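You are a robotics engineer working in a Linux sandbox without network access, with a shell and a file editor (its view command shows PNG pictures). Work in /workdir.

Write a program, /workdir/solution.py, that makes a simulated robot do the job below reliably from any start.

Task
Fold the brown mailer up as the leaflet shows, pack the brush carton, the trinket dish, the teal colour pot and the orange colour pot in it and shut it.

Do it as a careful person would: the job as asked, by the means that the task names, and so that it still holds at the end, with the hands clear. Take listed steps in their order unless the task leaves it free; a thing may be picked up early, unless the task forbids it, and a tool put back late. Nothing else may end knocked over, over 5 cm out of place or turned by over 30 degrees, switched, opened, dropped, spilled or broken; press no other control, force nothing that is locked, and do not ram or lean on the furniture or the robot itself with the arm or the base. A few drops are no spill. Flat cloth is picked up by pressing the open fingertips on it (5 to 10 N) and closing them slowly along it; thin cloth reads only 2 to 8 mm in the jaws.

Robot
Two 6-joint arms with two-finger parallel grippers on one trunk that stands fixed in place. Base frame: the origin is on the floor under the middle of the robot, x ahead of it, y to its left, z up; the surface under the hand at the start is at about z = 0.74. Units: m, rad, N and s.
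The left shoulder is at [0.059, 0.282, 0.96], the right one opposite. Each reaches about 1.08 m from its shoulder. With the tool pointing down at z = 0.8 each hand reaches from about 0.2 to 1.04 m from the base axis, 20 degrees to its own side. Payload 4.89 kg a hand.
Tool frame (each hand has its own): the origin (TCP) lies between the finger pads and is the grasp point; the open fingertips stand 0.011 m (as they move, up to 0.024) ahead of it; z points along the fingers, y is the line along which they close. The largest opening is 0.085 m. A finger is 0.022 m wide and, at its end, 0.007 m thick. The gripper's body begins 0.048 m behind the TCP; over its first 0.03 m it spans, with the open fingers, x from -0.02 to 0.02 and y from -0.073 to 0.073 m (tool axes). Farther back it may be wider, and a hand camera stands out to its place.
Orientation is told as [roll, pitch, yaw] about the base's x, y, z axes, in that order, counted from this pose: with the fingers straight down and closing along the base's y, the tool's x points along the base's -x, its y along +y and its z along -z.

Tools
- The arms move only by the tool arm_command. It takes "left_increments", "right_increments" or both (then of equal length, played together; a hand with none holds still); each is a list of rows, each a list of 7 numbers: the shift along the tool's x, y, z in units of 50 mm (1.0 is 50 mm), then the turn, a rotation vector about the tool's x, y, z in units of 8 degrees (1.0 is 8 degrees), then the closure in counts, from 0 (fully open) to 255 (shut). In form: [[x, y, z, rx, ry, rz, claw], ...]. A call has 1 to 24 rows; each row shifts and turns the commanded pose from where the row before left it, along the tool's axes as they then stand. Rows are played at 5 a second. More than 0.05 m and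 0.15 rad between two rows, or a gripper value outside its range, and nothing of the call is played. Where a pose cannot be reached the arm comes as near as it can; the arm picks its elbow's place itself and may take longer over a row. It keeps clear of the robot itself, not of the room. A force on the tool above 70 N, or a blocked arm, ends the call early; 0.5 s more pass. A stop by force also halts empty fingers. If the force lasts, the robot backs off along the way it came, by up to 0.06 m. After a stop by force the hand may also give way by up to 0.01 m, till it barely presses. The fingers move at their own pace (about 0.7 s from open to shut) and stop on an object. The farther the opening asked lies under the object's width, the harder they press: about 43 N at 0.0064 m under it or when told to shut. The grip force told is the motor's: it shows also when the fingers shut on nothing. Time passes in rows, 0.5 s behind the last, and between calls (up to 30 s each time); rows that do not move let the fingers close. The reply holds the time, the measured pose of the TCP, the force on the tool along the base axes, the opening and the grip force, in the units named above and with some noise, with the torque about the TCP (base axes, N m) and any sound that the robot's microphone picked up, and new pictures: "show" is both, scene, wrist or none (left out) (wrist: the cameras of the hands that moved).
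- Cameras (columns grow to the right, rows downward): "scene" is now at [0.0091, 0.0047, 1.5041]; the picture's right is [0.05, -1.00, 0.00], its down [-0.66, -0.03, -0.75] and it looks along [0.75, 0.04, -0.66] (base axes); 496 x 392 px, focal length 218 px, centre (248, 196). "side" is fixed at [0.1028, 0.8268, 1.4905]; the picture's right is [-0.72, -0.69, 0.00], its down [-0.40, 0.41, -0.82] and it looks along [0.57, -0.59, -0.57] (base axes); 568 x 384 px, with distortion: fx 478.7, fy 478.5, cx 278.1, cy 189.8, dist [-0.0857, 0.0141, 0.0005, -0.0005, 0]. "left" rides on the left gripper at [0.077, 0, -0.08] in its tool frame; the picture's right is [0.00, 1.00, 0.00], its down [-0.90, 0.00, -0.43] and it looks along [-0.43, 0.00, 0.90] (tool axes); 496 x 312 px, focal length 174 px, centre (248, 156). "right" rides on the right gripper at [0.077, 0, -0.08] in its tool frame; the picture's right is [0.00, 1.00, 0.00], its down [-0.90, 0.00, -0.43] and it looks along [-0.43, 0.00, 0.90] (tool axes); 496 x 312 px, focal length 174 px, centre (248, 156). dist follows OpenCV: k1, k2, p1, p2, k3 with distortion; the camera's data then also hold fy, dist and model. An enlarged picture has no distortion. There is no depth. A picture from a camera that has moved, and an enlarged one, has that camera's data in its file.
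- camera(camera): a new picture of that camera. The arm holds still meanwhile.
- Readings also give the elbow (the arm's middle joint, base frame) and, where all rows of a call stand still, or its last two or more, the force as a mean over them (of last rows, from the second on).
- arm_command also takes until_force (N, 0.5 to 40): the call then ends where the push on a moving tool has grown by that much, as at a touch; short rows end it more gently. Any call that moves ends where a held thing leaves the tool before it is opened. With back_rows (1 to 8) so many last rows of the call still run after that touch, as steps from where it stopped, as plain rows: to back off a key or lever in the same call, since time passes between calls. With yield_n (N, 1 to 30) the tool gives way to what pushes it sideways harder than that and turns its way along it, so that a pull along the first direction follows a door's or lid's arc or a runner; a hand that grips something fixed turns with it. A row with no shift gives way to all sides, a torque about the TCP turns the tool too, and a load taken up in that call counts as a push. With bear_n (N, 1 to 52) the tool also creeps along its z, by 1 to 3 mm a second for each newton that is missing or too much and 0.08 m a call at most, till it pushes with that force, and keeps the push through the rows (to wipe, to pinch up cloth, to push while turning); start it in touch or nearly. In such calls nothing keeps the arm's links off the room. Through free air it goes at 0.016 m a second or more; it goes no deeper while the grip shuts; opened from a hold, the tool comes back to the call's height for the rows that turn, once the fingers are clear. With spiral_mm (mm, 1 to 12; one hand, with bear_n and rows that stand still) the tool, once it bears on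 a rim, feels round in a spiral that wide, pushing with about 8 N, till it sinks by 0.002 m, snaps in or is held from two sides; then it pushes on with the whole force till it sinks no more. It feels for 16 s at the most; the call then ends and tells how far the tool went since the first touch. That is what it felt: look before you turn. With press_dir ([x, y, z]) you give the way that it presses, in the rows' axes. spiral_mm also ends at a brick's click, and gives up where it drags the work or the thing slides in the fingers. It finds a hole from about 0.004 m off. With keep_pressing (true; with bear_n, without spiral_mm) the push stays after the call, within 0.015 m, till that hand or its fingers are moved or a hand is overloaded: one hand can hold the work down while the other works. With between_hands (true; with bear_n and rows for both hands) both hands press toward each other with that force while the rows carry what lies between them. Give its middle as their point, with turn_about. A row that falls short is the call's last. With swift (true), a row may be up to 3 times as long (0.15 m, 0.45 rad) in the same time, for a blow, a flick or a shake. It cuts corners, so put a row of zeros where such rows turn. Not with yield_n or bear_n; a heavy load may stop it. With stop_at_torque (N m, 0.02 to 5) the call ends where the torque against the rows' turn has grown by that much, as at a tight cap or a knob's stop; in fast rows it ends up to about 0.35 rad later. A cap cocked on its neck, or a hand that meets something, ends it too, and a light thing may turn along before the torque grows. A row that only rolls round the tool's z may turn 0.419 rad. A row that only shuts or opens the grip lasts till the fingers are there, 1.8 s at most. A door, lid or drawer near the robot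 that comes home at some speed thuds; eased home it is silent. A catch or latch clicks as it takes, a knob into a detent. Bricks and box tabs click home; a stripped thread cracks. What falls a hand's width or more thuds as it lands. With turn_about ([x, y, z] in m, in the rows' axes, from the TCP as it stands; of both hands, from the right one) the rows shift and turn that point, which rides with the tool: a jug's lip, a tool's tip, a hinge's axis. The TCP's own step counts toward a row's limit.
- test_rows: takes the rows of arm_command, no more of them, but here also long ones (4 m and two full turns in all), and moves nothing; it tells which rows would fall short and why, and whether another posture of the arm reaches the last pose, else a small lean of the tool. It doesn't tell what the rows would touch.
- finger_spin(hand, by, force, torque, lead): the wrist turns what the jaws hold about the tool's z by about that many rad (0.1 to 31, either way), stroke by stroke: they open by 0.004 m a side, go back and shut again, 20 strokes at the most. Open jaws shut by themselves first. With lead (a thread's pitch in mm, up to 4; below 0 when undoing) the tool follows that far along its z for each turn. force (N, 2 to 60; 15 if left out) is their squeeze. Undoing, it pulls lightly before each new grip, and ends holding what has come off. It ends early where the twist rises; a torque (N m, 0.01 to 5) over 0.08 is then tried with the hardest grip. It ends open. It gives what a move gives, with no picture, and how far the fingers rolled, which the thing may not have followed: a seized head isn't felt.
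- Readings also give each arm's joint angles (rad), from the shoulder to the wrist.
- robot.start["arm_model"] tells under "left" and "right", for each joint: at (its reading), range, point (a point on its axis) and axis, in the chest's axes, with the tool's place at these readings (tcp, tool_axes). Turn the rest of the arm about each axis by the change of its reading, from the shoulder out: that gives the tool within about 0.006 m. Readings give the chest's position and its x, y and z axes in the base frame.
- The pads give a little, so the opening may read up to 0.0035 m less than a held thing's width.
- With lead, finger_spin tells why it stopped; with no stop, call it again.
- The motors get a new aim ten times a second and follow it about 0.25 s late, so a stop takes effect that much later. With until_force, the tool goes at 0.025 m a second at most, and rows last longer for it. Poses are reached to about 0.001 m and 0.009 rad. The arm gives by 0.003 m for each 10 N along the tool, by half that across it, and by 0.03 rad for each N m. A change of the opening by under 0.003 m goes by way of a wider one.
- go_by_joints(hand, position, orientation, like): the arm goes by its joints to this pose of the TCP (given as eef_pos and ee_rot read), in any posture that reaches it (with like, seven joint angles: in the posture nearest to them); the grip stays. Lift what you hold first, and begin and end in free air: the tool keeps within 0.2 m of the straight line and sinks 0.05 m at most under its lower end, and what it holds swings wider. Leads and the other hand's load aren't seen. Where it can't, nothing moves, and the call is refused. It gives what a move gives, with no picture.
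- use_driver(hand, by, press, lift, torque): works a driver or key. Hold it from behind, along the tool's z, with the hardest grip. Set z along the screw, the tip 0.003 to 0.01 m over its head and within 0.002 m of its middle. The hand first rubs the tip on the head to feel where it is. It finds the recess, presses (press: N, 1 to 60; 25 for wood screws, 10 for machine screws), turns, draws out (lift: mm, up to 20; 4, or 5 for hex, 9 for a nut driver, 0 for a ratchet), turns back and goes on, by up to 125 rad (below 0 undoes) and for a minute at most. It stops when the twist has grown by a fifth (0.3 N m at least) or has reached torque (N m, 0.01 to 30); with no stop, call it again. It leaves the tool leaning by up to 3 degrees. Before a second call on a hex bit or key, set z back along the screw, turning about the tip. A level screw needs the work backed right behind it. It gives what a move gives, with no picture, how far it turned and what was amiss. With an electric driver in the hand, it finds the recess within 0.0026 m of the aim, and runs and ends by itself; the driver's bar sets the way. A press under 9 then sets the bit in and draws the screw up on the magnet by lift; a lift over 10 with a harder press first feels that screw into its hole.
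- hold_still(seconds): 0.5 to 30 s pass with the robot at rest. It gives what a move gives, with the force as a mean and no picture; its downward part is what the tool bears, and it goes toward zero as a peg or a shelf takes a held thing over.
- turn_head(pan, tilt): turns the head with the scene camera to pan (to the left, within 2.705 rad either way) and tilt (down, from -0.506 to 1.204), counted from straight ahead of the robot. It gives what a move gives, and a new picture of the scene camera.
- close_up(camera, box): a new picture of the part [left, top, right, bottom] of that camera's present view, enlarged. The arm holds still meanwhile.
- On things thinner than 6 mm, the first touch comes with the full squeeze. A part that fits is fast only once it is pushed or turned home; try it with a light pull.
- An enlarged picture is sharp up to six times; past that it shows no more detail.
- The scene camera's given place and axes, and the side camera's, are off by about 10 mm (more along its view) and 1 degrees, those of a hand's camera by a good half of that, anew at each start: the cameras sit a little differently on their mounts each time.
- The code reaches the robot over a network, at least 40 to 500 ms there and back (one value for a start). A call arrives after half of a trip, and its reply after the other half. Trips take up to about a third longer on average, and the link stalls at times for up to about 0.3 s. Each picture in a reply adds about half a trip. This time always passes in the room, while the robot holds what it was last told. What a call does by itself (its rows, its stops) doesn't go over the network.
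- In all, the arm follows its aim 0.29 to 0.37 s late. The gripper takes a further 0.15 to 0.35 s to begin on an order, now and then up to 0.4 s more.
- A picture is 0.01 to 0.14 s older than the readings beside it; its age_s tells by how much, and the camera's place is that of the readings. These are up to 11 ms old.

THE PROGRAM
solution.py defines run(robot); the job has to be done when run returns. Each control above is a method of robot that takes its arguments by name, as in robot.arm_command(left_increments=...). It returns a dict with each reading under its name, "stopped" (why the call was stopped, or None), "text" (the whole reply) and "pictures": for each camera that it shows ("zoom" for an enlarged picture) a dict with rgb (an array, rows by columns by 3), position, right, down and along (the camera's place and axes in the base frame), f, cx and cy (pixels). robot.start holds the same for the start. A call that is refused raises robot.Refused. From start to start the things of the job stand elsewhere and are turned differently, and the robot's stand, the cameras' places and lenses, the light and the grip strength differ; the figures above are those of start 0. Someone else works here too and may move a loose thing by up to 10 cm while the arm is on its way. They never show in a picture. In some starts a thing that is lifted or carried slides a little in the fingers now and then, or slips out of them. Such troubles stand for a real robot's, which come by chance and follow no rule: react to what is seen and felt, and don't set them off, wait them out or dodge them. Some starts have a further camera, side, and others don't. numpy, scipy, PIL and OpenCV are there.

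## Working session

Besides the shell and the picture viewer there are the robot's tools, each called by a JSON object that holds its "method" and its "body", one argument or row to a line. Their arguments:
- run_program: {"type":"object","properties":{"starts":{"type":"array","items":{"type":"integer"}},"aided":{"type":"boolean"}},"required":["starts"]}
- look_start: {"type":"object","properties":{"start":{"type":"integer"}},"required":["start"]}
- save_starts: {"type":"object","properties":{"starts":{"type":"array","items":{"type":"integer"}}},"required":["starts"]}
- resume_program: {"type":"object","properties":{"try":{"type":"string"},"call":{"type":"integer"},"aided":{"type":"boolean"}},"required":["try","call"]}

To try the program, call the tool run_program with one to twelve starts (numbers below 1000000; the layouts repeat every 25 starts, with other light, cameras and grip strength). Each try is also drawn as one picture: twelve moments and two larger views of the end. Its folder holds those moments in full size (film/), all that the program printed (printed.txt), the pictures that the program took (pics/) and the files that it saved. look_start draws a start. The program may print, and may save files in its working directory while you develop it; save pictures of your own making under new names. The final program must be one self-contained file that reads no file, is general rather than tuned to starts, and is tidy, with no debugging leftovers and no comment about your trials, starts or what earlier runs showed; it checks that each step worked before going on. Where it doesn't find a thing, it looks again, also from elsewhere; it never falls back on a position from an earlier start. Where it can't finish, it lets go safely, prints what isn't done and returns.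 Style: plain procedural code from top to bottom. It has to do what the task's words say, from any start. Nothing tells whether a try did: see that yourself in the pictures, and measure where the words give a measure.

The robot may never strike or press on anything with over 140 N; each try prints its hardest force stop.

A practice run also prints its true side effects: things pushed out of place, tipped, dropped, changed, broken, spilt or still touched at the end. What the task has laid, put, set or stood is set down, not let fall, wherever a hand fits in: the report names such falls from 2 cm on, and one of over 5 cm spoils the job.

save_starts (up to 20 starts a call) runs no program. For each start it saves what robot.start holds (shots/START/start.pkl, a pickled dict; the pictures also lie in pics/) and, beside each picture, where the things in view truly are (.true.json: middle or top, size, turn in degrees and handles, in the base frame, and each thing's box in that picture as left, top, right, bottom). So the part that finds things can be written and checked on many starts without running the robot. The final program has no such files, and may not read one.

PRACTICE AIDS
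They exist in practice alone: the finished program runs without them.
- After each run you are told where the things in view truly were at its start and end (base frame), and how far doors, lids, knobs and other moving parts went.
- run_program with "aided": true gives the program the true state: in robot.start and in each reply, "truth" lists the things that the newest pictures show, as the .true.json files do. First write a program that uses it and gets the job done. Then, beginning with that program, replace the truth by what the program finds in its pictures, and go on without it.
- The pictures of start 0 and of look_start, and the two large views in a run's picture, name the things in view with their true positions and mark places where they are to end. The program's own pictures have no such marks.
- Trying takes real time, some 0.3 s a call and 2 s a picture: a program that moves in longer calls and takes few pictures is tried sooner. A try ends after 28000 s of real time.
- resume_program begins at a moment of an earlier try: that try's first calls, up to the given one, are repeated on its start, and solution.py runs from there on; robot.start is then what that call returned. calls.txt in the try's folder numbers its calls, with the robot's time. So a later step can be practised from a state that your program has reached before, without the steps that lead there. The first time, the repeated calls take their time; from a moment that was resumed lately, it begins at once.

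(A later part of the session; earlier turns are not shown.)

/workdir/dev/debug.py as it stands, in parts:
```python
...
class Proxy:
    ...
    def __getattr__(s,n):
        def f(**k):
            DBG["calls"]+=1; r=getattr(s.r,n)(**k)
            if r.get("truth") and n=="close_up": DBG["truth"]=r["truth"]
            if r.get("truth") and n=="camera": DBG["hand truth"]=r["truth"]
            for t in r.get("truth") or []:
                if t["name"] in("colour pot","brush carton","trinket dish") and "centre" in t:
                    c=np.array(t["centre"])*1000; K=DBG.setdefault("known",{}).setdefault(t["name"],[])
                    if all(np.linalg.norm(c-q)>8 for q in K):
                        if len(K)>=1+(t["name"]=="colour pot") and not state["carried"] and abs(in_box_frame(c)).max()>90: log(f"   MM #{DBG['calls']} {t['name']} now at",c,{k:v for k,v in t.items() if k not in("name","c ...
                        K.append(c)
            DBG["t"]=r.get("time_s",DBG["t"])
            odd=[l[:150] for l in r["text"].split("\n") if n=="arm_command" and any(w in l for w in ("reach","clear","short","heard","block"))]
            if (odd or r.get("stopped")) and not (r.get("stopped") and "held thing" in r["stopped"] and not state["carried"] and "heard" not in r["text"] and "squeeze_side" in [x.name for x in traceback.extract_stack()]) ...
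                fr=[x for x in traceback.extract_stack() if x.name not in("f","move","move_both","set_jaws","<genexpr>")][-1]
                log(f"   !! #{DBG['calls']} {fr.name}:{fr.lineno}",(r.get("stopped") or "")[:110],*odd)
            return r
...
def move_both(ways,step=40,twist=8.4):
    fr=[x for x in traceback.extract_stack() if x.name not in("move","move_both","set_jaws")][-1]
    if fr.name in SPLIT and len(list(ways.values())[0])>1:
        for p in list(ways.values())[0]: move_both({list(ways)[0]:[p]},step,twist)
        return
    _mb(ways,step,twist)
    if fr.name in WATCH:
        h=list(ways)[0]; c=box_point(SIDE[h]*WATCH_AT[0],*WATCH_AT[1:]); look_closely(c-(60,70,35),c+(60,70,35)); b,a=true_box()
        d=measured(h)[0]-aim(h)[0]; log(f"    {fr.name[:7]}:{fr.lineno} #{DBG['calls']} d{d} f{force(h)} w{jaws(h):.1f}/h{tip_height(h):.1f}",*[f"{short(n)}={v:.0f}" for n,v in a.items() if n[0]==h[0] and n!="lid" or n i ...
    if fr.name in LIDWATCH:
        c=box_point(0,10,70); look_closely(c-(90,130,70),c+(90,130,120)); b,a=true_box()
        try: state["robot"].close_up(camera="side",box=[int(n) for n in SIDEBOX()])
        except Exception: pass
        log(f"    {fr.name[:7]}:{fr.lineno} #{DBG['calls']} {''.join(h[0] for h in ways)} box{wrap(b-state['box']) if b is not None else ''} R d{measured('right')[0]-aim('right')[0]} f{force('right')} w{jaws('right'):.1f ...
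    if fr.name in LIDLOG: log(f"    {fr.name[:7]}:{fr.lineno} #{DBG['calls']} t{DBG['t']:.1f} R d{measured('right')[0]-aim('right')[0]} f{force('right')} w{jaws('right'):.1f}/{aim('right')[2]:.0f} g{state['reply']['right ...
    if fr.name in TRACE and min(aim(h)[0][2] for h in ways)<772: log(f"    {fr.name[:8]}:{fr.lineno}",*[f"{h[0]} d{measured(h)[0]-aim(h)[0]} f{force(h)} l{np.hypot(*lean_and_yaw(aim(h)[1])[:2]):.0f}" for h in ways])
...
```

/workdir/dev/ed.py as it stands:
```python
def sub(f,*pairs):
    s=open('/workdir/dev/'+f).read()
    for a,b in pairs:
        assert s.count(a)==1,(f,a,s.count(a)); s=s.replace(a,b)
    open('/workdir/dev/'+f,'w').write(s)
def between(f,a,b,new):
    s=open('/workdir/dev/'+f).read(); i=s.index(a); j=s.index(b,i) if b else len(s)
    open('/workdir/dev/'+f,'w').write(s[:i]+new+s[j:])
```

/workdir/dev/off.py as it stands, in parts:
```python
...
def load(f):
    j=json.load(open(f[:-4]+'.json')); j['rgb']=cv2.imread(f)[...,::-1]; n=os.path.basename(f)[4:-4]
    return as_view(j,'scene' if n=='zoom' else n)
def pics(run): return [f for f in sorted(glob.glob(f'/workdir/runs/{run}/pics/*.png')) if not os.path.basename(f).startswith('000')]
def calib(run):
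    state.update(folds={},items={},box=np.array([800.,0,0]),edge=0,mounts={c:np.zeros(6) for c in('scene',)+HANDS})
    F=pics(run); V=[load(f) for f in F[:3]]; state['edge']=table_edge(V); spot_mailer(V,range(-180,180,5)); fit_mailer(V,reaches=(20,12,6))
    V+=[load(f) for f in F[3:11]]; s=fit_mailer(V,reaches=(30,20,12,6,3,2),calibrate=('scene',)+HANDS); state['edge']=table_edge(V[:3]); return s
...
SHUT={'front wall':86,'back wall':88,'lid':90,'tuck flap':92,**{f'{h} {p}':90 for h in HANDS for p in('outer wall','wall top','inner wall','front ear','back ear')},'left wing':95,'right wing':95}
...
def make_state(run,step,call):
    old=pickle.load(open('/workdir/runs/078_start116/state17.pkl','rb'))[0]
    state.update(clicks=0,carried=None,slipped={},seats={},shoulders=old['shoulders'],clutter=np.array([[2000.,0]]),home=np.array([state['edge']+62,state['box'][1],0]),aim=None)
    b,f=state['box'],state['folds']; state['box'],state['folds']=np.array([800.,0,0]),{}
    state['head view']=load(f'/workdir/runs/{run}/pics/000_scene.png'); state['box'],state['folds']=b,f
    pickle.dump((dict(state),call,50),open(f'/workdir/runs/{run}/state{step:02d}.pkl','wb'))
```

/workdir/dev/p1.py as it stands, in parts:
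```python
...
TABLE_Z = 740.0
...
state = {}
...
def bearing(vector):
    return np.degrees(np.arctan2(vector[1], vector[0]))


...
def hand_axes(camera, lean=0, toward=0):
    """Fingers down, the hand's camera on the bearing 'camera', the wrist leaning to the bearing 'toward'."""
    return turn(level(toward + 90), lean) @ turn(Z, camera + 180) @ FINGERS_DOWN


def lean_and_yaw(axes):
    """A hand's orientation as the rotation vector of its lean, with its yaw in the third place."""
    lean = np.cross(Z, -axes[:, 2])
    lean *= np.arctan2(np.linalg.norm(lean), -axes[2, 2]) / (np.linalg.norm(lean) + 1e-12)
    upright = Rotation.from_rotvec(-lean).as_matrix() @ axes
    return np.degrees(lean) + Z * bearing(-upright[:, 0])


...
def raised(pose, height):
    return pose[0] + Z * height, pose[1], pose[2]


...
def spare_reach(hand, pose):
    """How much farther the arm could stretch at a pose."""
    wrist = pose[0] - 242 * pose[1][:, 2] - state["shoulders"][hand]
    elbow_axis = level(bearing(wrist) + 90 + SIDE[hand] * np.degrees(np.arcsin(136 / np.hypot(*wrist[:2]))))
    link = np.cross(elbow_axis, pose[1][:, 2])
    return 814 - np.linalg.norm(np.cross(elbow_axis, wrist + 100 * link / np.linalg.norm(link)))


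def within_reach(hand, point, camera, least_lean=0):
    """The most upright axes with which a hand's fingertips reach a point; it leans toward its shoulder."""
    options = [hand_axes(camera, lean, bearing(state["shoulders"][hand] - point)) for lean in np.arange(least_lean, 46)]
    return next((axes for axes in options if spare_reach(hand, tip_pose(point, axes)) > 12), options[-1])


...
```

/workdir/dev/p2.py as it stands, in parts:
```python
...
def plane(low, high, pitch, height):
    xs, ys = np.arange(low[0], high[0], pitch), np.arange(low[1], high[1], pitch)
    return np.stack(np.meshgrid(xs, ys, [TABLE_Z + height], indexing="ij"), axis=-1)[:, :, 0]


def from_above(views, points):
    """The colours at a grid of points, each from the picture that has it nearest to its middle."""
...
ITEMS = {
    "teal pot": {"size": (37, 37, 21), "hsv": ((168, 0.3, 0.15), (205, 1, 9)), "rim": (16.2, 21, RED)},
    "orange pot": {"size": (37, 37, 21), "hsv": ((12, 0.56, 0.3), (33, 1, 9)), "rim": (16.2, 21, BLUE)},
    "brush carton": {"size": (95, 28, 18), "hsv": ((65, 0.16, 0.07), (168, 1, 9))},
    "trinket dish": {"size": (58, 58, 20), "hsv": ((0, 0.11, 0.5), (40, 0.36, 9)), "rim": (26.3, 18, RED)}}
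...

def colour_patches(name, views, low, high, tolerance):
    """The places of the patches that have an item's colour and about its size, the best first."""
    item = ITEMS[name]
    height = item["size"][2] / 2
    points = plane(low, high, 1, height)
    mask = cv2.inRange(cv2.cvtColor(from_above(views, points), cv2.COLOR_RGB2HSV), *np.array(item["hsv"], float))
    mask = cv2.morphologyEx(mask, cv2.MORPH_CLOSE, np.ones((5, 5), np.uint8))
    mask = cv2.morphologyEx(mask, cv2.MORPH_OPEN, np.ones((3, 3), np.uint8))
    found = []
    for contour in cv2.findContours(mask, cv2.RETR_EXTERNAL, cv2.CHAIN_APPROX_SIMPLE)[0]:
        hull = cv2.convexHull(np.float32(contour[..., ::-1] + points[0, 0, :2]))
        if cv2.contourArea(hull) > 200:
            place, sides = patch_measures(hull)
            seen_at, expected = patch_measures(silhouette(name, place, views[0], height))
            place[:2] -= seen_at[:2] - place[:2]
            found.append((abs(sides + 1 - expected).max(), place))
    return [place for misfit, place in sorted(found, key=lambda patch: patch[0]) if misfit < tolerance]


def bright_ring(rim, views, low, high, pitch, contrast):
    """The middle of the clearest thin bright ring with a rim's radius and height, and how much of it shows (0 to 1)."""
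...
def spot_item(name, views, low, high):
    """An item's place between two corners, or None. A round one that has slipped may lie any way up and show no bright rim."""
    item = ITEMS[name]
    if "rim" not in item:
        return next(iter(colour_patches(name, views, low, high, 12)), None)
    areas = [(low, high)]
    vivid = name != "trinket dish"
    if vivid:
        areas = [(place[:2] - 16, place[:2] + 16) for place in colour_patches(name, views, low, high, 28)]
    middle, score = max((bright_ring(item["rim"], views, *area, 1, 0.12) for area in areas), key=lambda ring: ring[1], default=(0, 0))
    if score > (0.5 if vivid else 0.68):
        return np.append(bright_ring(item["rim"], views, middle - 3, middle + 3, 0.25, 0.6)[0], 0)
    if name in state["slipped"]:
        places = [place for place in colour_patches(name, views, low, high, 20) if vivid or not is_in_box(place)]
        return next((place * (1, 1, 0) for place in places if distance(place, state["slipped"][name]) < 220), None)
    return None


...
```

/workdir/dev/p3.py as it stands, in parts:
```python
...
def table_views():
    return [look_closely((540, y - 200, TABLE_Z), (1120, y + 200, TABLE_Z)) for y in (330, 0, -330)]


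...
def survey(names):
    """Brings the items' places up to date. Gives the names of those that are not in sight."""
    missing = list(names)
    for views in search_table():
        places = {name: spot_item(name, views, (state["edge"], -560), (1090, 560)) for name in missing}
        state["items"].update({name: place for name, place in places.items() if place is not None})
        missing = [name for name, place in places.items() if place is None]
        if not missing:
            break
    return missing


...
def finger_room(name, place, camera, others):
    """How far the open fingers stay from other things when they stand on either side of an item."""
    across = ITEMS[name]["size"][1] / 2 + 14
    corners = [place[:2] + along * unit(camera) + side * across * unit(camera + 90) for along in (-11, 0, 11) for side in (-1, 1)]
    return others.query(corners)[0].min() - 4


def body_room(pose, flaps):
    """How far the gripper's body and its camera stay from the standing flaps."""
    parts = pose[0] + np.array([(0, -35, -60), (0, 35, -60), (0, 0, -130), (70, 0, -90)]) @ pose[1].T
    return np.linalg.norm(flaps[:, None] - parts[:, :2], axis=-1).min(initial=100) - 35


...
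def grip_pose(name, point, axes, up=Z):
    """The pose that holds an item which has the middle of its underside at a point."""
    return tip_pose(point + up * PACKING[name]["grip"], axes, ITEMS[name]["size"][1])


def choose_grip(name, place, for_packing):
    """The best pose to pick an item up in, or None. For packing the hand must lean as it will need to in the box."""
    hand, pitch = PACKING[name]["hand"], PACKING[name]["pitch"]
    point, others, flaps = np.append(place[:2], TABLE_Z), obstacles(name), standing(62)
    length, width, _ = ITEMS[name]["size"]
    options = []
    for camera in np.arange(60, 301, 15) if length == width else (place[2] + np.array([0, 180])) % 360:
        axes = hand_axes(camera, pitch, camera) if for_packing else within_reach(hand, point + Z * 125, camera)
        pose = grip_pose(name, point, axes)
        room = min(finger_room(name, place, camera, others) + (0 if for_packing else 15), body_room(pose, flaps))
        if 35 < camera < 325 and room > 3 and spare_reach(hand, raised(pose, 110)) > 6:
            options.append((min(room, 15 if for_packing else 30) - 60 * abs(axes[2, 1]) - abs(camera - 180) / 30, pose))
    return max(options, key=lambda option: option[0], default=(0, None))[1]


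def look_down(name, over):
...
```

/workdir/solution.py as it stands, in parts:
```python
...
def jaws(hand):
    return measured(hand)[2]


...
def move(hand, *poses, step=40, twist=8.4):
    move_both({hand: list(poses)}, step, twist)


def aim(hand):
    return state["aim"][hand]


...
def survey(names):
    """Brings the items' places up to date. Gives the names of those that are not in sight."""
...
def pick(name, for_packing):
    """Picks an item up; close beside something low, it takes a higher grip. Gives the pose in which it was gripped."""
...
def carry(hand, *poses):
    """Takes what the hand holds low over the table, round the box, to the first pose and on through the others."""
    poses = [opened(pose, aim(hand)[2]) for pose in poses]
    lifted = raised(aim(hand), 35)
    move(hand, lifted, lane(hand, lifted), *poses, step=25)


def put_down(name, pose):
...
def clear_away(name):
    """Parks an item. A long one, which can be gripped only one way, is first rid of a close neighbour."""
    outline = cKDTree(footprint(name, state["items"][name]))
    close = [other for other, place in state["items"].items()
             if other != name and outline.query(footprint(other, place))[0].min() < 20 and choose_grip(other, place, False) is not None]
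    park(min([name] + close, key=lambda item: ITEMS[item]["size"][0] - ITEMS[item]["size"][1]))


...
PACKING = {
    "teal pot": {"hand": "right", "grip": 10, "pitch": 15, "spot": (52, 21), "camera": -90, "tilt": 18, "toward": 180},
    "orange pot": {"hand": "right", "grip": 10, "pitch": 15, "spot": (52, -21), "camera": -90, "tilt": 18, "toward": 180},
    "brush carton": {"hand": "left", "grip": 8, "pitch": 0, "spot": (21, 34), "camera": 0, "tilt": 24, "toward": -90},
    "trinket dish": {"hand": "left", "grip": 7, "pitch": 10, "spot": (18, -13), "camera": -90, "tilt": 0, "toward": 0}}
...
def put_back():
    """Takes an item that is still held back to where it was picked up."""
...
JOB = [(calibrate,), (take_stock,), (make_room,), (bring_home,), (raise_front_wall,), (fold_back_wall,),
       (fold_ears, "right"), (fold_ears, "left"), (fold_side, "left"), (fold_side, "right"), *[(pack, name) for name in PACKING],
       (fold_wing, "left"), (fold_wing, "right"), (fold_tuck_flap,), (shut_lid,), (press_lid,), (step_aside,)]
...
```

```bash
cd /workdir && cp solution.py solution_101.py && cp -r dev dev_bak_101 && cd dev && python - <<'E'
exec(open('/workdir/dev/ed.py').read())
sub('p1.py',('''def within_reach(hand, point, camera, least_lean=0):
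    """The most upright axes with which a hand's fingertips reach a point; it leans toward its shoulder."""
    options = [hand_axes(camera, lean, bearing(state["shoulders"][hand] - point)) for lean in np.arange(least_lean, 46)]
''','''def within_reach(hand, point, camera, least_lean=0, toward=None):
    """The most upright axes with which a hand's fingertips reach a point; it leans toward its shoulder unless told otherwise."""
    toward = bearing(state["shoulders"][hand] - point) if toward is None else toward
    options = [hand_axes(camera, lean, toward) for lean in np.arange(least_lean, 48)]
'''))
sub('p3.py',('''    """The best pose to pick an item up in, or None. For packing the hand must lean as it will need to in the box."""
''','''    """The best pose to pick an item up in, or None. For packing the hand must lean as it will need to in the box.

    For an item far away the hand leans so much that its camera has to be turned to the upper side.
    """
'''),('''    options = []
    for camera in np.arange(60, 301, 15) if length == width else (place[2] + np.array([0, 180])) % 360:
        axes = hand_axes(camera, pitch, camera) if for_packing else within_reach(hand, point + Z * 125, camera)
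        pose = grip_pose(name, point, axes)
        room = min(finger_room(name, place, camera, others) + (0 if for_packing else 15), body_room(pose, flaps))
        if 35 < camera < 325 and room > 3 and spare_reach(hand, raised(pose, 110)) > 6:
''','''    options = []
    for camera in [20, *range(60, 301, 15), 340] if length == width else (place[2] + np.array([0, 180])) % 360:
        overturned = abs(camera - 180) > 145
        axes = (hand_axes(camera, pitch, camera) if for_packing
                else within_reach(hand, point + Z * 125, camera, toward=camera + 180 if overturned else None))
        pose = grip_pose(name, point, axes)
        room = min(finger_room(name, place, camera, others) + (0 if for_packing else 15), body_room(pose, flaps))
        turnable = not overturned or (length == width and not for_packing and axes[2, 0] > 0.35)
        if turnable and axes[2, 0] > -0.55 and room > 3 and spare_reach(hand, raised(pose, 110)) > 6:
'''),('(1120, y + 200, TABLE_Z)','(1180, y + 200, TABLE_Z)'),
('(state["edge"], -560), (1090, 560))','(state["edge"], -560), (state["edge"] + 500, 560))'))
sub('p2.py',('''def colour_patches(name, views, low, high, tolerance):
    """The places of the patches that have an item's colour and about its size, the best first."""
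    item = ITEMS[name]
    height = item["size"][2] / 2
    points = plane(low, high, 1, height)
    mask = cv2.inRange(cv2.cvtColor(from_above(views, points), cv2.COLOR_RGB2HSV), *np.array(item["hsv"], float))
''','''def colour_patches(name, views, low, high, tolerance, faded=1):
    """The places of the patches that have an item's colour, or a share of its depth, and about its size, the best first."""
    item = ITEMS[name]
    height = item["size"][2] / 2
    points = plane(low, high, 1, height)
    least, most = np.array(item["hsv"], float)
    mask = cv2.inRange(cv2.cvtColor(from_above(views, points), cv2.COLOR_RGB2HSV), least * (1, faded, 1), most)
'''),('''    """An item's place between two corners, or None. A round one that has slipped may lie any way up and show no bright rim."""
''','''    """An item's place between two corners, or None.

    Glare may fade a pot's top. A round item that has slipped may lie any way up and show no bright rim.
    """
'''),('''        areas = [(place[:2] - 16, place[:2] + 16) for place in colour_patches(name, views, low, high, 28)]
''','''        areas = [(place[:2] - 16, place[:2] + 16) for faded in (1, 0.75, 0.55) for place in colour_patches(name, views, low, high, 28, faded)]
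'''))
E
cat debug.py | head -60
cat > /tmp/g.py <<'E'
exec(open('/workdir/dev/off.py').read())
import sys,re
from multiprocessing import Pool
cv2.setNumThreads(1)
def one(run):
    calib(run); state['slipped']={}
    F=pics(run); V=[load(f) for f in F if os.path.basename(f)[:3] in('044','045','046') and 'zoom' in f]
    if len(V)<3: V=[load(f) for f in F[:3]]
    out=[]
    for n in ITEMS:
        p=spot_item(n,V,(state['edge'],-560),(state['edge']+500,560))
        out.append(None if p is None else p[:2].round().astype(int).tolist())
    sc=[]
    for n in ('teal pot','orange pot'):
        c=[(tuple(m.round()),s) for m,s in (bright_ring(ITEMS[n]['rim'],V,p[:2]-16,p[:2]+16,1,0.12) for fd in (1,.75,.55) for p in colour_patches(n,V,(state['edge'],-560),(state['edge']+500,560),28,fd))]
        best=max(c,key=lambda x:x[1]); oth=[s for m,s in c if np.hypot(*np.subtract(m,best[0]))>25]
        sc.append((round(best[1],2),round(max(oth,default=0),2)))
    return run,state['edge'],out,sc
runs=[os.path.basename(r) for k in('095','101') for r in sorted(glob.glob(f'/workdir/runs/{k}_*'))]
with Pool(6) as P:
    for r in P.map(one,runs): print(*r)
state['shoulders']=pickle.load(open('/workdir/runs/078_start116/state17.pkl','rb'))[0]['shoulders']
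state.update(box=np.array([738.,0,0]),folds={**SHUT,'lid':0,'tuck flap':0},clutter=np.array([[2000.,0]]),items={'orange pot':np.array([952.,-299,0])})
for n,P in (('teal pot',(900,-220,0)),('teal pot',(1019,-293,0)),('teal pot',(1060,-299,0)),('teal pot',(1080,-299,0)),('teal pot',(1107,-299,0)),('teal pot',(1123,-340,0)),('trinket dish',(1087,154,0)),('brush carton',(1077,278,10)),('brush carton',(1064,169,110))):
    g=choose_grip(n,np.array(P,float),False)
    print(n,P,None if g is None else (lean_and_yaw(g[1]).round(),round(g[1][2,0],2),round(g[1][2,1],2),round((g[0]+g[1]@(77,0,-80))[2]-740),round(spare_reach(PACKING[n]['hand'],g))))
E
nproc; time python /tmp/g.py
```

```text
# ================= DEV ONLY
import pickle,sys,traceback,os
MAXFAIL=3
np.set_printoptions(precision=1,suppress=True,linewidth=200)
def SIDEBOX():
    import json; p=json.load(open(f"/workdir/runs/{RESUME[0]}/pics/000_side.json"))
    l=(box_point(0,10,80)/1000-np.array(p["position"]))@np.stack([p["right"],p["down"],p["along"]],axis=1); c=np.array([p["cx"],p["cy"]])+p["f"]*l[:2]/l[2]
    return [max(0,c[0]-75),max(0,c[1]-70),c[0]+75,c[1]+60]
LIDLOG=(); LIDWATCH=(); TRACE=(); SPLIT=(); WATCH=(); WATCH_AT=(130,0,30)
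DBG={"calls":0,"truth":[],"t":0,"n":0}
def log(*a):
    with open("log.txt","a") as f: print(*a,file=f)
class Proxy:
    def __init__(s,r): s.r=r; s.start=r.start; s.Refused=r.Refused
    def __getattr__(s,n):
        def f(**k):
            DBG["calls"]+=1; r=getattr(s.r,n)(**k)
            if r.get("truth") and n=="close_up": DBG["truth"]=r["truth"]
            if r.get("truth") and n=="camera": DBG["hand truth"]=r["truth"]
            for t in r.get("truth") or []:
                if t["name"] in("colour pot","brush carton","trinket dish") and "centre" in t:
                    c=np.array(t["centre"])*1000; K=DBG.setdefault("known",{}).setdefault(t["name"],[])
                    if all(np.linalg.norm(c-q)>8 for q in K):
                        if len(K)>=1+(t["name"]=="colour pot") and not state["carried"] and abs(in_box_frame(c)).max()>90: log(f"   MM #{DBG['calls']} {t['name']} now at",c,{k:v for k,v in t.items() if k not in("name","centre","size","box")})
                        K.append(c)
            DBG["t"]=r.get("time_s",DBG["t"])
            odd=[l[:150] for l in r["text"].split("\n") if n=="arm_command" and any(w in l for w in ("reach","clear","short","heard","block"))]
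            if (odd or r.get("stopped")) and not (r.get("stopped") and "held thing" in r["stopped"] and not state["carried"] and "heard" not in r["text"] and "squeeze_side" in [x.name for x in traceback.extract_stack()]):
                fr=[x for x in traceback.extract_stack() if x.name not in("f","move","move_both","set_jaws","<genexpr>")][-1]
                log(f"   !! #{DBG['calls']} {fr.name}:{fr.lineno}",(r.get("stopped") or "")[:110],*odd)
            return r
        return f
def short(n): return "".join(w[0] for w in n.split()) if n!="lid" else n
def true_box():
    T={t["name"]:t for t in DBG["truth"]}
    if "brown mailer" not in T: return None,{}
    m=T["brown mailer"]; A=[(0,0)]; B=[m["centre"][:2]]
    for k,p in {"front wall":(0,-56),"back wall":(0,56),"left outer wall":(-90.8,0),"right outer wall":(90.8,0)}.items():
        if "brown mailer "+k in T: A.append(p); B.append(T["brown mailer "+k]["pivot"][:2])
    A=np.array(A)@[1,1j]; B=np.array(B)@[1000,1000j]; z=((B-B.mean())*np.conj(A-A.mean())).sum()+4000*np.exp(1j*np.radians(m["yaw"])); z/=abs(z); c=B.mean()-z*A.mean()
    return np.array([c.real,c.imag,np.degrees(np.angle(z))+90]),{k[13:].replace("lid wing","wing"):t["now"] for k,t in T.items() if k.startswith("brown mailer ") and "now" in t}
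_fit=fit_mailer
def fit_mailer(*a,**k): DBG["share"]=_fit(*a,**k); return DBG["share"]
_views=mailer_views
def mailer_views():
    V=_views(); DBG["views"]=V; return V
_observe=observe
def observe(expected=None):
    import copy; before=copy.deepcopy({k:state[k] for k in("box","folds","mounts","edge")})
    try: return _observe(expected)
    finally:
        b,a=true_box(); DBG["n"]+=1; fr=[x for x in traceback.extract_stack() if x.name not in("observe",)][-1]
        s=f"  o{DBG['n']} #{DBG['calls']} {fr.name[:12]} s{DBG['share']:.2f} {state['box']}"
        if b is not None: s+=f" e{wrap(state['box']-b)}"
        s+="".join(f" {short(n)}={state['folds'][n]:.0f}"+(f"/{a[n]:.0f}" if n in a else "") for n in expected or {})
        s+="".join(f" ({short(n)} {v:.0f})" for n,v in a.items() if n not in(expected or {}) and abs(v-state['folds'].get(n,0))>4)
        log(s); pickle.dump((before,expected,[{**v,"rgb":np.uint8(np.clip(v["rgb"]*160,0,255))} for v in DBG["views"]],b,a),open(f"obs{DBG['n']:02d}.pkl","wb"))
_mb=move_both
2
095_start152 594.0 [[648, -205], [1016, -182], [740, 332], [954, 300]] [(0.99, 0.18), (0.99, 0.24)]
095_start153 644.0 [[1024, -339], [832, -352], [962, 169], [888, 248]] [(0.98, 0), (1.0, 0.18)]
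095_start155 594.0 [[901, -224], [769, -315], [693, 352], [660, 241]] [(0.99, 0.46), (1.0, 0.31)]
095_start157 646.0 [[710, -234], [969, -378], [746, 312], [986, 228]] [(0.89, 0), (0.87, 0.56)]
095_start161 646.0 [[866, -386], [894, -287], [977, 277], [871, 228]] [(0.94, 0), (0.96, 0)]
095_start20 696.0 [[1018, -293], [951, -298], [858, 339], [822, 246]] [(0.78, 0.41), (0.97, 0.34)]
095_start21 646.0 [[951, -321], [878, -313], [800, 269], [937, 273]] [(0.94, 0), (1.0, 0.28)]
095_start22 594.0 [[938, -309], [941, -199], [732, 281], [948, 262]] [(0.92, 0), (0.97, 0)]
095_start23 596.0 [[765, -155], [906, -281], None, [876, 299]] [(0.93, 0.43), (0.94, 0.23)]
095_start24 594.0 [[894, -169], [803, -219], [676, 414], [946, 314]] [(0.83, 0.37), (0.93, 0.38)]
101_start176 596.0 [[699, -294], [975, -205], [840, 242], None] [(0.76, 0.44), (0.93, 0.29)]
101_start178 646.0 [[1022, -339], [830, -351], [964, 169], [889, 250]] [(0.8, 0), (0.96, 0)]
101_start181 646.0 [[955, -345], [765, -435], [746, 206], [988, 153]] [(0.95, 0), (0.94, 0.34)]
101_start186 646.0 [[866, -385], [893, -286], [977, 278], [871, 229]] [(0.86, 0), (0.6, 0.17)]
101_start188 596.0 [[806, -336], [818, -267], [789, 273], [916, 275]] [(0.98, 0), (1.0, 0.23)]
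101_start189 594.0 [[732, -209], [926, -235], None, [900, 287]] [(1.0, 0.31), (0.99, 0)]
101_start192 594.0 [[821, -279], [684, -229], [855, -539], [871, 230]] [(0.94, 0.49), (1.0, 0)]
101_start46 646.0 [[951, -320], [877, -313], [801, 270], [937, 274]] [(0.91, 0), (0.99, 0)]
101_start70 696.0 [[1019, -293], [952, -298], [853, 338], [818, 244]] [(0.73, 0.46), (0.86, 0.37)]
101_start95 694.0 [[1019, -293], [951, -299], [853, 338], [818, 244]] [(0.7, 0.44), (0.56, 0.32)]
teal pot (900, -220, 0) (array([ 0., -0., -0.]), np.float64(0.0), np.float64(0.0), 112, 59)
teal pot (1019, -293, 0) (array([  2., -16.,  -0.]), np.float64(-0.27), np.float64(0.04), 87, 26)
teal pot (1060, -299, 0) (array([  3., -25.,  -0.]), np.float64(-0.42), np.float64(0.05), 70, 19)
teal pot (1080, -299, 0) (array([  4., -30.,  -0.]), np.float64(-0.5), np.float64(0.06), 60, 15)
teal pot (1107, -299, 0) (array([-16., -44., 160.]), np.float64(0.73), np.float64(0.0), 136, 4)
teal pot (1123, -340, 0) (array([  15.,  -42., -160.]), np.float64(0.71), np.float64(-0.0), 137, 7)
trinket dish (1087, 154, 0) (array([-14., -39., 160.]), np.float64(0.66), np.float64(0.0), 132, 6)
brush carton (1077, 278, 10) (array([ -4., -30.,  10.]), np.float64(-0.48), np.float64(-0.15), 60, 16)
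brush carton (1064, 169, 110) (array([ -8., -32., -70.]), np.float64(-0.3), np.float64(0.45), 71, 17)
real	0m57.131s
user	1m47.327s
sys	0m4.492s
```

```bash
cd /workdir && cat dev/p[0-9]*.py > solution.py && cat >> solution.py <<'E'


def probe(name):
    hand = PACKING[name]["hand"]
    print(name, "missing", survey(state["items"]), state["items"][name].round())
    if choose_grip(name, state["items"][name], True) is None:
        clear_away(name)
        print("parked; missing", survey(state["items"]), state["items"][name].round())
    pick(name, True)
    print("picked", name, jaws(hand))
    put_back()
    move(hand, raised(aim(hand), 90))


JOB[2:] = [(probe, "teal pot"), (probe, "orange pot"), (step_aside,)]
E
for r in 095_start23 101_start176 101_start189 101_start192; do ls runs/$r/pics | grep png | awk -F_ '$1>=38 && $1<=62' | tr '\n' ' '; echo; done
```

```text
039_zoom.png 040_left.png 041_right.png 043_zoom.png 044_zoom.png 045_zoom.png 046_zoom.png 047_left.png 048_right.png 049_zoom.png 050_zoom.png 051_zoom.png 053_zoom.png 055_zoom.png 056_zoom.png 057_zoom.png 058_left.png 059_right.png 
039_zoom.png 040_left.png 041_right.png 043_zoom.png 044_zoom.png 045_zoom.png 046_zoom.png 047_left.png 048_right.png 049_zoom.png 050_zoom.png 051_zoom.png 054_zoom.png 055_zoom.png 056_zoom.png 057_zoom.png 058_left.png 059_right.png 
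039_zoom.png 040_left.png 041_right.png 043_zoom.png 044_zoom.png 045_zoom.png 046_zoom.png 047_left.png 048_right.png 049_zoom.png 050_zoom.png 051_zoom.png 054_zoom.png 055_zoom.png 056_zoom.png 057_zoom.png 058_left.png 059_right.png 
039_zoom.png 040_left.png 041_right.png 043_zoom.png 044_zoom.png 045_zoom.png 046_zoom.png 047_left.png 048_right.png 049_zoom.png 050_zoom.png 051_zoom.png 054_zoom.png 055_zoom.png 056_zoom.png 057_zoom.png 058_left.png 059_right.png 
```

{"method": "run_program", "body": {
  "starts": [70,95],
  "aided": true
}}

```text
start 70: the program ran to its end; ended at 118 s after 74 calls; force stops 0; side effects: none; picture: runs/102_start70/film.png
truly, at the start (base frame, m): brown mailer middle [0.87, -0.004, 0.741], turned 61.0 degrees; brush carton middle [0.856, 0.34, 0.749], turned 159.0 degrees; brown mailer inside top [0.867, -0.002, 0.742], turned 61.0 degrees; trinket dish middle [0.82, 0.246, 0.75], turned 45.0 degrees; colour pot middle [1.019, -0.293, 0.75], turned 148.0 degrees; colour pot middle [0.952, -0.299, 0.75], turned -118.0 degrees; brown mailer tuck flap middle [0.658, 0.116, 0.741], turned to -0.0 degrees (shut 90.0, open 0.0); brown mailer lid middle [0.727, 0.077, 0.741], turned to -0.0 degrees (shut 90.0, open 0.0); brown mailer right lid wing middle [0.775, 0.167, 0.741], turned to 0.0 degrees (shut 90.0, open 0.0); brown mailer left lid wing middle [0.674, -0.011, 0.741], turned to 0.0 degrees (shut 90.0, open 0.0); brown mailer left inner wall middle [0.783, -0.157, 0.741], turned to 0.0 degrees (shut 90.0, open 0.0); pouring collar middle [0.79, -0.45, 0.746], turned -90.0 degrees
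truly, at the end (base frame, m): brown mailer middle [0.87, -0.004, 0.741], turned 61.0 degrees; brush carton middle [0.856, 0.34, 0.749], turned 159.0 degrees; brown mailer inside top [0.867, -0.002, 0.742], turned 61.0 degrees; trinket dish middle [0.82, 0.246, 0.75], turned 45.0 degrees; colour pot middle [1.019, -0.293, 0.75], turned 149.0 degrees; colour pot middle [0.951, -0.298, 0.75], turned -118.0 degrees; letter d block middle [0.78, 0.505, 0.76], turned 94.0 degrees; pouring collar middle [0.79, -0.45, 0.746], turned -90.0 degrees; plaster cup model middle [0.785, -0.545, 0.766], turned -90.0 degrees; letter e block middle [0.78, 0.555, 0.76], turned -93.0 degrees; letter h block middle [0.78, 0.605, 0.76], turned -87.0 degrees; letter a block middle [0.84, 0.505, 0.76], turned -85.0 degrees; letter a block middle [0.78, 0.655, 0.76], turned -94.0 degrees; foot ring middle [0.79, -0.63, 0.745], turned -90.0 degrees; letter m block middle [0.84, 0.555, 0.76], turned -92.0 degrees; brown mailer tuck flap middle [0.658, 0.116, 0.741], turned to -0.0 degrees (shut 90.0, open 0.0)
truly, parts that move: brown mailer tuck flap turns from 90 (shut) to 0 (open) degrees: -0 at the start, -0 to -0 on the way, -0 at the end; brown mailer lid turns from 90 (shut) to 0 (open) degrees: -0 at the start, -0 to -0 on the way, -0 at the end; brown mailer right lid wing turns from 90 (shut) to 0 (open) degrees: 0 at the start, 0 to 0 on the way, 0 at the end; brown mailer left lid wing turns from 90 (shut) to 0 (open) degrees: 0 at the start, 0 to 0 on the way, 0 at the end; brown mailer left inner wall turns from 90 (shut) to 0 (open) degrees: 0 at the start, 0 to 0 on the way, 0 at the end; brown mailer back wall turns from 90 (shut) to 0 (open) degrees: -0 at the start, -0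 to -0 on the way, -0 at the end; brown mailer left back ear turns from 90 (shut) to 0 (open) degrees: 0 at the start, 0 to 0 on the way, 0 at the end; brown mailer right back ear turns from 90 (shut) to 0 (open) degrees: 0 at the start, 0 to 0 on the way, 0 at the end
teal pot missing [] [1018. -292.    0.]
picked teal pot 36.8
orange pot missing [] [ 951. -298.    0.]
picked orange pot 36.4
The mailer is folded, packed and shut.

start 95: the program ran to its end; ended at 115 s after 74 calls; force stops 0; side effects: none; picture: runs/102_start95/film.png
truly, at the start (base frame, m): brown mailer middle [0.87, -0.004, 0.741], turned 61.0 degrees; brush carton middle [0.856, 0.34, 0.749], turned 159.0 degrees; brown mailer inside top [0.867, -0.002, 0.742], turned 61.0 degrees; trinket dish middle [0.82, 0.246, 0.75], turned 45.0 degrees; colour pot middle [1.019, -0.293, 0.75], turned 148.0 degrees; colour pot middle [0.952, -0.299, 0.75], turned -118.0 degrees; brown mailer tuck flap middle [0.658, 0.116, 0.741], turned to -0.0 degrees (shut 90.0, open 0.0); brown mailer lid middle [0.727, 0.077, 0.741], turned to -0.0 degrees (shut 90.0, open 0.0); brown mailer right lid wing middle [0.775, 0.167, 0.741], turned to 0.0 degrees (shut 90.0, open 0.0); brown mailer left lid wing middle [0.674, -0.011, 0.741], turned to 0.0 degrees (shut 90.0, open 0.0); brown mailer back wall middle [0.798, 0.037, 0.741], turned to -0.0 degrees (shut 90.0, open 0.0); brown mailer right back ear middle [0.855, 0.134, 0.741], turned to 0.0 degrees (shut 90.0, open 0.0); brown mailer left back ear middle [0.744, -0.062, 0.741], turned to 0.0 degrees (shut 90.0, open 0.0); brown mailer left inner wall middle [0.783, -0.157, 0.741], turned to 0.0 degrees (shut 90.0, open 0.0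); brown mailer left wall top middle [0.798, -0.132, 0.741], turned to 0.0 degrees (shut 90.0, open 0.0); brown mailer left outer wall middle [0.812, -0.107, 0.741], turned to -0.0 degrees (shut 90.0, open 0.0)
truly, at the end (base frame, m): brown mailer middle [0.87, -0.004, 0.741], turned 61.0 degrees; brush carton middle [0.856, 0.34, 0.749], turned 159.0 degrees; brown mailer inside top [0.867, -0.002, 0.742], turned 61.0 degrees; trinket dish middle [0.82, 0.246, 0.75], turned 45.0 degrees; colour pot middle [1.018, -0.293, 0.75], turned 149.0 degrees; colour pot middle [0.953, -0.297, 0.75], turned -117.0 degrees; letter d block middle [0.78, 0.505, 0.76], turned 94.0 degrees; pouring collar middle [0.79, -0.45, 0.746], turned -90.0 degrees; plaster cup model middle [0.785, -0.545, 0.766], turned -90.0 degrees; letter e block middle [0.78, 0.555, 0.76], turned -93.0 degrees; letter h block middle [0.78, 0.605, 0.76], turned -87.0 degrees; letter a block middle [0.84, 0.505, 0.76], turned -85.0 degrees; letter a block middle [0.78, 0.655, 0.76], turned -94.0 degrees; foot ring middle [0.79, -0.63, 0.745], turned -90.0 degrees; letter m block middle [0.84, 0.555, 0.76], turned -92.0 degrees; brown mailer tuck flap middle [0.658, 0.116, 0.741], turned to -0.0 degrees (shut 90.0, open 0.0)
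truly, parts that move: brown mailer tuck flap turns from 90 (shut) to 0 (open) degrees: -0 at the start, -0 to -0 on the way, -0 at the end; brown mailer lid turns from 90 (shut) to 0 (open) degrees: -0 at the start, -0 to -0 on the way, -0 at the end; brown mailer right lid wing turns from 90 (shut) to 0 (open) degrees: 0 at the start, 0 to 0 on the way, 0 at the end; brown mailer left lid wing turns from 90 (shut) to 0 (open) degrees: 0 at the start, 0 to 0 on the way, 0 at the end; brown mailer back wall turns from 90 (shut) to 0 (open) degrees: -0 at the start, -0 to -0 on the way, -0 at the end; brown mailer right back ear turns from 90 (shut) to 0 (open) degrees: 0 at the start, 0 to 0 on the way, 0 at the end; brown mailer left back ear turns from 90 (shut) to 0 (open) degrees: 0 at the start, 0 to 0 on the way, 0 at the end; brown mailer left inner wall turns from 90 (shut) to 0 (open) degrees: 0 at the start, 0 to 0 on the way, 0 at the end
teal pot missing [] [1018. -292.    0.]
picked teal pot 37.1
orange pot missing [] [ 951. -298.    0.]
picked orange pot 36.3
The mailer is folded, packed and shut.
```

```bash
cd /workdir && cat dev/p[0-9]*.py > solution.py && cat >> solution.py <<'E'


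def banish(name, y):
    global choose_grip
    hand, real = PACKING[name]["hand"], choose_grip
    survey(state["items"])
    far = real(name, np.array([1107.0 if "pot" in name else 1085.0, y, 0]), False)
    choose_grip = lambda n, p, f: grip_pose(n, np.append(p[:2], TABLE_Z), far[1])
    try:
        pick(name, False)
    finally:
        choose_grip = real
    carry(hand, raised(far, 35))
    put_down(name, far)
    move(hand, raised(aim(hand), 90))
    print("banished", name, lean_and_yaw(far[1]).round())


def probe(name):
    hand = PACKING[name]["hand"]
    print(name, "missing", survey(state["items"]), state["items"][name].round())
    if choose_grip(name, state["items"][name], True) is None:
        clear_away(name)
        print("parked; missing", survey(state["items"]), state["items"][name].round())
    pick(name, True)
    print("picked", name, jaws(hand))
    put_back()
    move(hand, raised(aim(hand), 90))


JOB[2:] = [(banish, "teal pot", -299), (probe, "teal pot"), (banish, "trinket dish", 240), (probe, "trinket dish"), (step_aside,)]
E
```

```text
(no output)
```

{"method": "run_program", "body": {
  "starts": [70,46],
  "aided": true
}}

```text
start 70: the program ran to its end; ended at 247 s after 140 calls; force stops 0; side effects: none; picture: runs/103_start70/film.png
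truly, at the start (base frame, m): brown mailer middle [0.87, -0.004, 0.741], turned 61.0 degrees; brush carton middle [0.856, 0.34, 0.749], turned 159.0 degrees; brown mailer inside top [0.867, -0.002, 0.742], turned 61.0 degrees; trinket dish middle [0.82, 0.246, 0.75], turned 45.0 degrees; colour pot middle [1.019, -0.293, 0.75], turned 148.0 degrees; colour pot middle [0.952, -0.299, 0.75], turned -118.0 degrees; brown mailer tuck flap middle [0.658, 0.116, 0.741], turned to -0.0 degrees (shut 90.0, open 0.0); brown mailer lid middle [0.727, 0.077, 0.741], turned to -0.0 degrees (shut 90.0, open 0.0); brown mailer right lid wing middle [0.775, 0.167, 0.741], turned to 0.0 degrees (shut 90.0, open 0.0); brown mailer left lid wing middle [0.674, -0.011, 0.741], turned to 0.0 degrees (shut 90.0, open 0.0); brown mailer left inner wall middle [0.783, -0.157, 0.741], turned to 0.0 degrees (shut 90.0, open 0.0); pouring collar middle [0.79, -0.45, 0.746], turned -90.0 degrees
truly, at the end (base frame, m): brown mailer middle [0.87, -0.004, 0.741], turned 61.0 degrees; brush carton middle [0.856, 0.34, 0.749], turned 159.0 degrees; brown mailer inside top [0.867, -0.002, 0.742], turned 61.0 degrees; trinket dish middle [0.975, 0.249, 0.75], turned 46.0 degrees; colour pot middle [0.975, -0.228, 0.75], turned 150.0 degrees; colour pot middle [0.952, -0.299, 0.75], turned -118.0 degrees; letter d block middle [0.78, 0.505, 0.76], turned 94.0 degrees; pouring collar middle [0.79, -0.45, 0.746], turned -90.0 degrees; plaster cup model middle [0.785, -0.545, 0.766], turned -90.0 degrees; letter e block middle [0.78, 0.555, 0.76], turned -93.0 degrees; letter a block middle [0.84, 0.505, 0.76], turned -85.0 degrees; foot ring middle [0.79, -0.63, 0.745], turned -90.0 degrees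; brown mailer tuck flap middle [0.658, 0.116, 0.741], turned to -0.0 degrees (shut 90.0, open 0.0); letter m block middle [0.84, 0.555, 0.76], turned -92.0 degrees; type tray middle [0.81, 0.605, 0.745], turned -90.0 degrees; letter k block middle [0.84, 0.605, 0.76], turned -86.0 degrees
truly, parts that move: brown mailer tuck flap turns from 90 (shut) to 0 (open) degrees: -0 at the start, -0 to -0 on the way, -0 at the end; brown mailer lid turns from 90 (shut) to 0 (open) degrees: -0 at the start, -0 to -0 on the way, -0 at the end; brown mailer right lid wing turns from 90 (shut) to 0 (open) degrees: 0 at the start, 0 to 0 on the way, 0 at the end; brown mailer left lid wing turns from 90 (shut) to 0 (open) degrees: 0 at the start, 0 to 0 on the way, 0 at the end; brown mailer left inner wall turns from 90 (shut) to 0 (open) degrees: 0 at the start, 0 to 0 on the way, 0 at the end; brown mailer back wall turns from 90 (shut) to 0 (open) degrees: -0 at the start, -0 to -0 on the way, -0 at the end; brown mailer left back ear turns from 90 (shut) to 0 (open) degrees: 0 at the start, 0 to 0 on the way, 0 at the end; brown mailer right back ear turns from 90 (shut) to 0 (open) degrees: 0 at the start, 0 to 0 on the way, 0 at the end
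banished teal pot [-16. -44. 160.]
teal pot missing [] [1105. -298.    0.]
parked; missing [] [ 973. -229.    0.]
picked teal pot 36.6
banished trinket dish [-12. -33. 160.]
trinket dish missing [] [1085.  241.    0.]
parked; missing [] [976. 249.   0.]
picked trinket dish 57.2
The mailer is folded, packed and shut.

start 46: the program ran to its end; ended at 313 s after 170 calls; force stops 0; side effects: none; picture: runs/103_start46/film.png
truly, at the start (base frame, m): brown mailer middle [0.859, 0.003, 0.741], turned 103.0 degrees; brush carton middle [0.8, 0.269, 0.749], turned 176.0 degrees; brown mailer inside top [0.855, 0.003, 0.742], turned 103.0 degrees; trinket dish middle [0.937, 0.274, 0.75], turned 105.0 degrees; colour pot middle [0.95, -0.322, 0.75], turned 138.0 degrees; colour pot middle [0.876, -0.314, 0.75], turned 176.0 degrees; brown mailer tuck flap middle [0.621, -0.051, 0.741], turned to -0.0 degrees (shut 90.0, open 0.0); brown mailer left lid wing middle [0.719, -0.134, 0.741], turned to 0.0 degrees (shut 90.0, open 0.0); brown mailer right lid wing middle [0.673, 0.066, 0.741], turned to 0.0 degrees (shut 90.0, open 0.0); brown mailer right back ear middle [0.754, 0.095, 0.741], turned to 0.0 degrees (shut 90.0, open 0.0); brown mailer lid middle [0.698, -0.034, 0.741], turned to -0.0 degrees (shut 90.0, open 0.0); letter d block middle [0.73, 0.455, 0.76], turned 94.0 degrees
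truly, at the end (base frame, m): brown mailer middle [0.859, 0.003, 0.741], turned 103.0 degrees; brush carton middle [0.8, 0.269, 0.749], turned 176.0 degrees; brown mailer inside top [0.855, 0.003, 0.742], turned 103.0 degrees; trinket dish middle [0.976, 0.31, 0.75], turned 105.0 degrees; colour pot middle [0.973, -0.302, 0.75], turned 137.0 degrees; colour pot middle [0.876, -0.314, 0.75], turned 176.0 degrees; letter d block middle [0.73, 0.455, 0.76], turned 94.0 degrees; letter e block middle [0.73, 0.505, 0.76], turned -93.0 degrees; pouring collar middle [0.74, -0.5, 0.746], turned -90.0 degrees; letter h block middle [0.73, 0.555, 0.76], turned -87.0 degrees; plaster cup model middle [0.735, -0.595, 0.766], turned -90.0 degrees; letter a block middle [0.73, 0.605, 0.76], turned -94.0 degrees; letter a block middle [0.79, 0.455, 0.76], turned -85.0 degrees; letter m block middle [0.79, 0.505, 0.76], turned -92.0 degrees; type tray middle [0.76, 0.555, 0.745], turned -90.0 degrees; letter k block middle [0.79, 0.555, 0.76], turned -86.0 degrees
truly, parts that move: brown mailer tuck flap turns from 90 (shut) to 0 (open) degrees: -0 at the start, -0 to -0 on the way, -0 at the end; brown mailer left lid wing turns from 90 (shut) to 0 (open) degrees: 0 at the start, 0 to 0 on the way, 0 at the end; brown mailer right lid wing turns from 90 (shut) to 0 (open) degrees: 0 at the start, 0 to 0 on the way, 0 at the end; brown mailer right back ear turns from 90 (shut) to 0 (open) degrees: 0 at the start, 0 to 0 on the way, 0 at the end; brown mailer lid turns from 90 (shut) to 0 (open) degrees: -0 at the start, -0 to -0 on the way, -0 at the end; brown mailer back wall turns from 90 (shut) to 0 (open) degrees: -0 at the start, -0 to -0 on the way, -0 at the end; brown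 mailer left back ear turns from 90 (shut) to 0 (open) degrees: 0 at the start, 0 to 0 on the way, 0 at the end; brown mailer right outer wall turns from 90 (shut) to 0 (open) degrees: -0 at the start, -0 to -0 on the way, -0 at the end
banished teal pot [  14.  -38. -160.]
teal pot missing [] [1107. -300.    0.]
parked; missing [] [ 974. -300.    0.]
picked teal pot 37.1
banished trinket dish [-12. -33. 160.]
trinket dish missing [] [1085.  240.    0.]
parked; missing [] [976. 238.   0.]
probe: the trinket dish cannot be gripped where it is
trinket dish missing [] [1044.  309.    0.]
parked; missing [] [975. 310.   0.]
picked trinket dish 56.2
The mailer is folded, packed and shut.
```

```bash
cd /workdir && cat dev/p[0-9]*.py > solution.py && python -c "import solution" && cp solution.py solution_104.py && tail -12 solution.py
```

```text
JOB = [(calibrate,), (take_stock,), (make_room,), (bring_home,), (raise_front_wall,), (fold_back_wall,),
       (fold_ears, "right"), (fold_ears, "left"), (fold_side, "left"), (fold_side, "right"), *[(pack, name) for name in PACKING],
       (fold_wing, "left"), (fold_wing, "right"), (fold_tuck_flap,), (shut_lid,), (press_lid,), (step_aside,)]


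def run(robot):
    begin(robot)
    for done, task in enumerate(JOB):
        if not attempt(*task):
            print("Not done:", "; ".join(" ".join([step.__name__, *arguments]).replace("_", " ") for step, *arguments in JOB[done:]))
            return
    print("The mailer is folded, packed and shut.")
```

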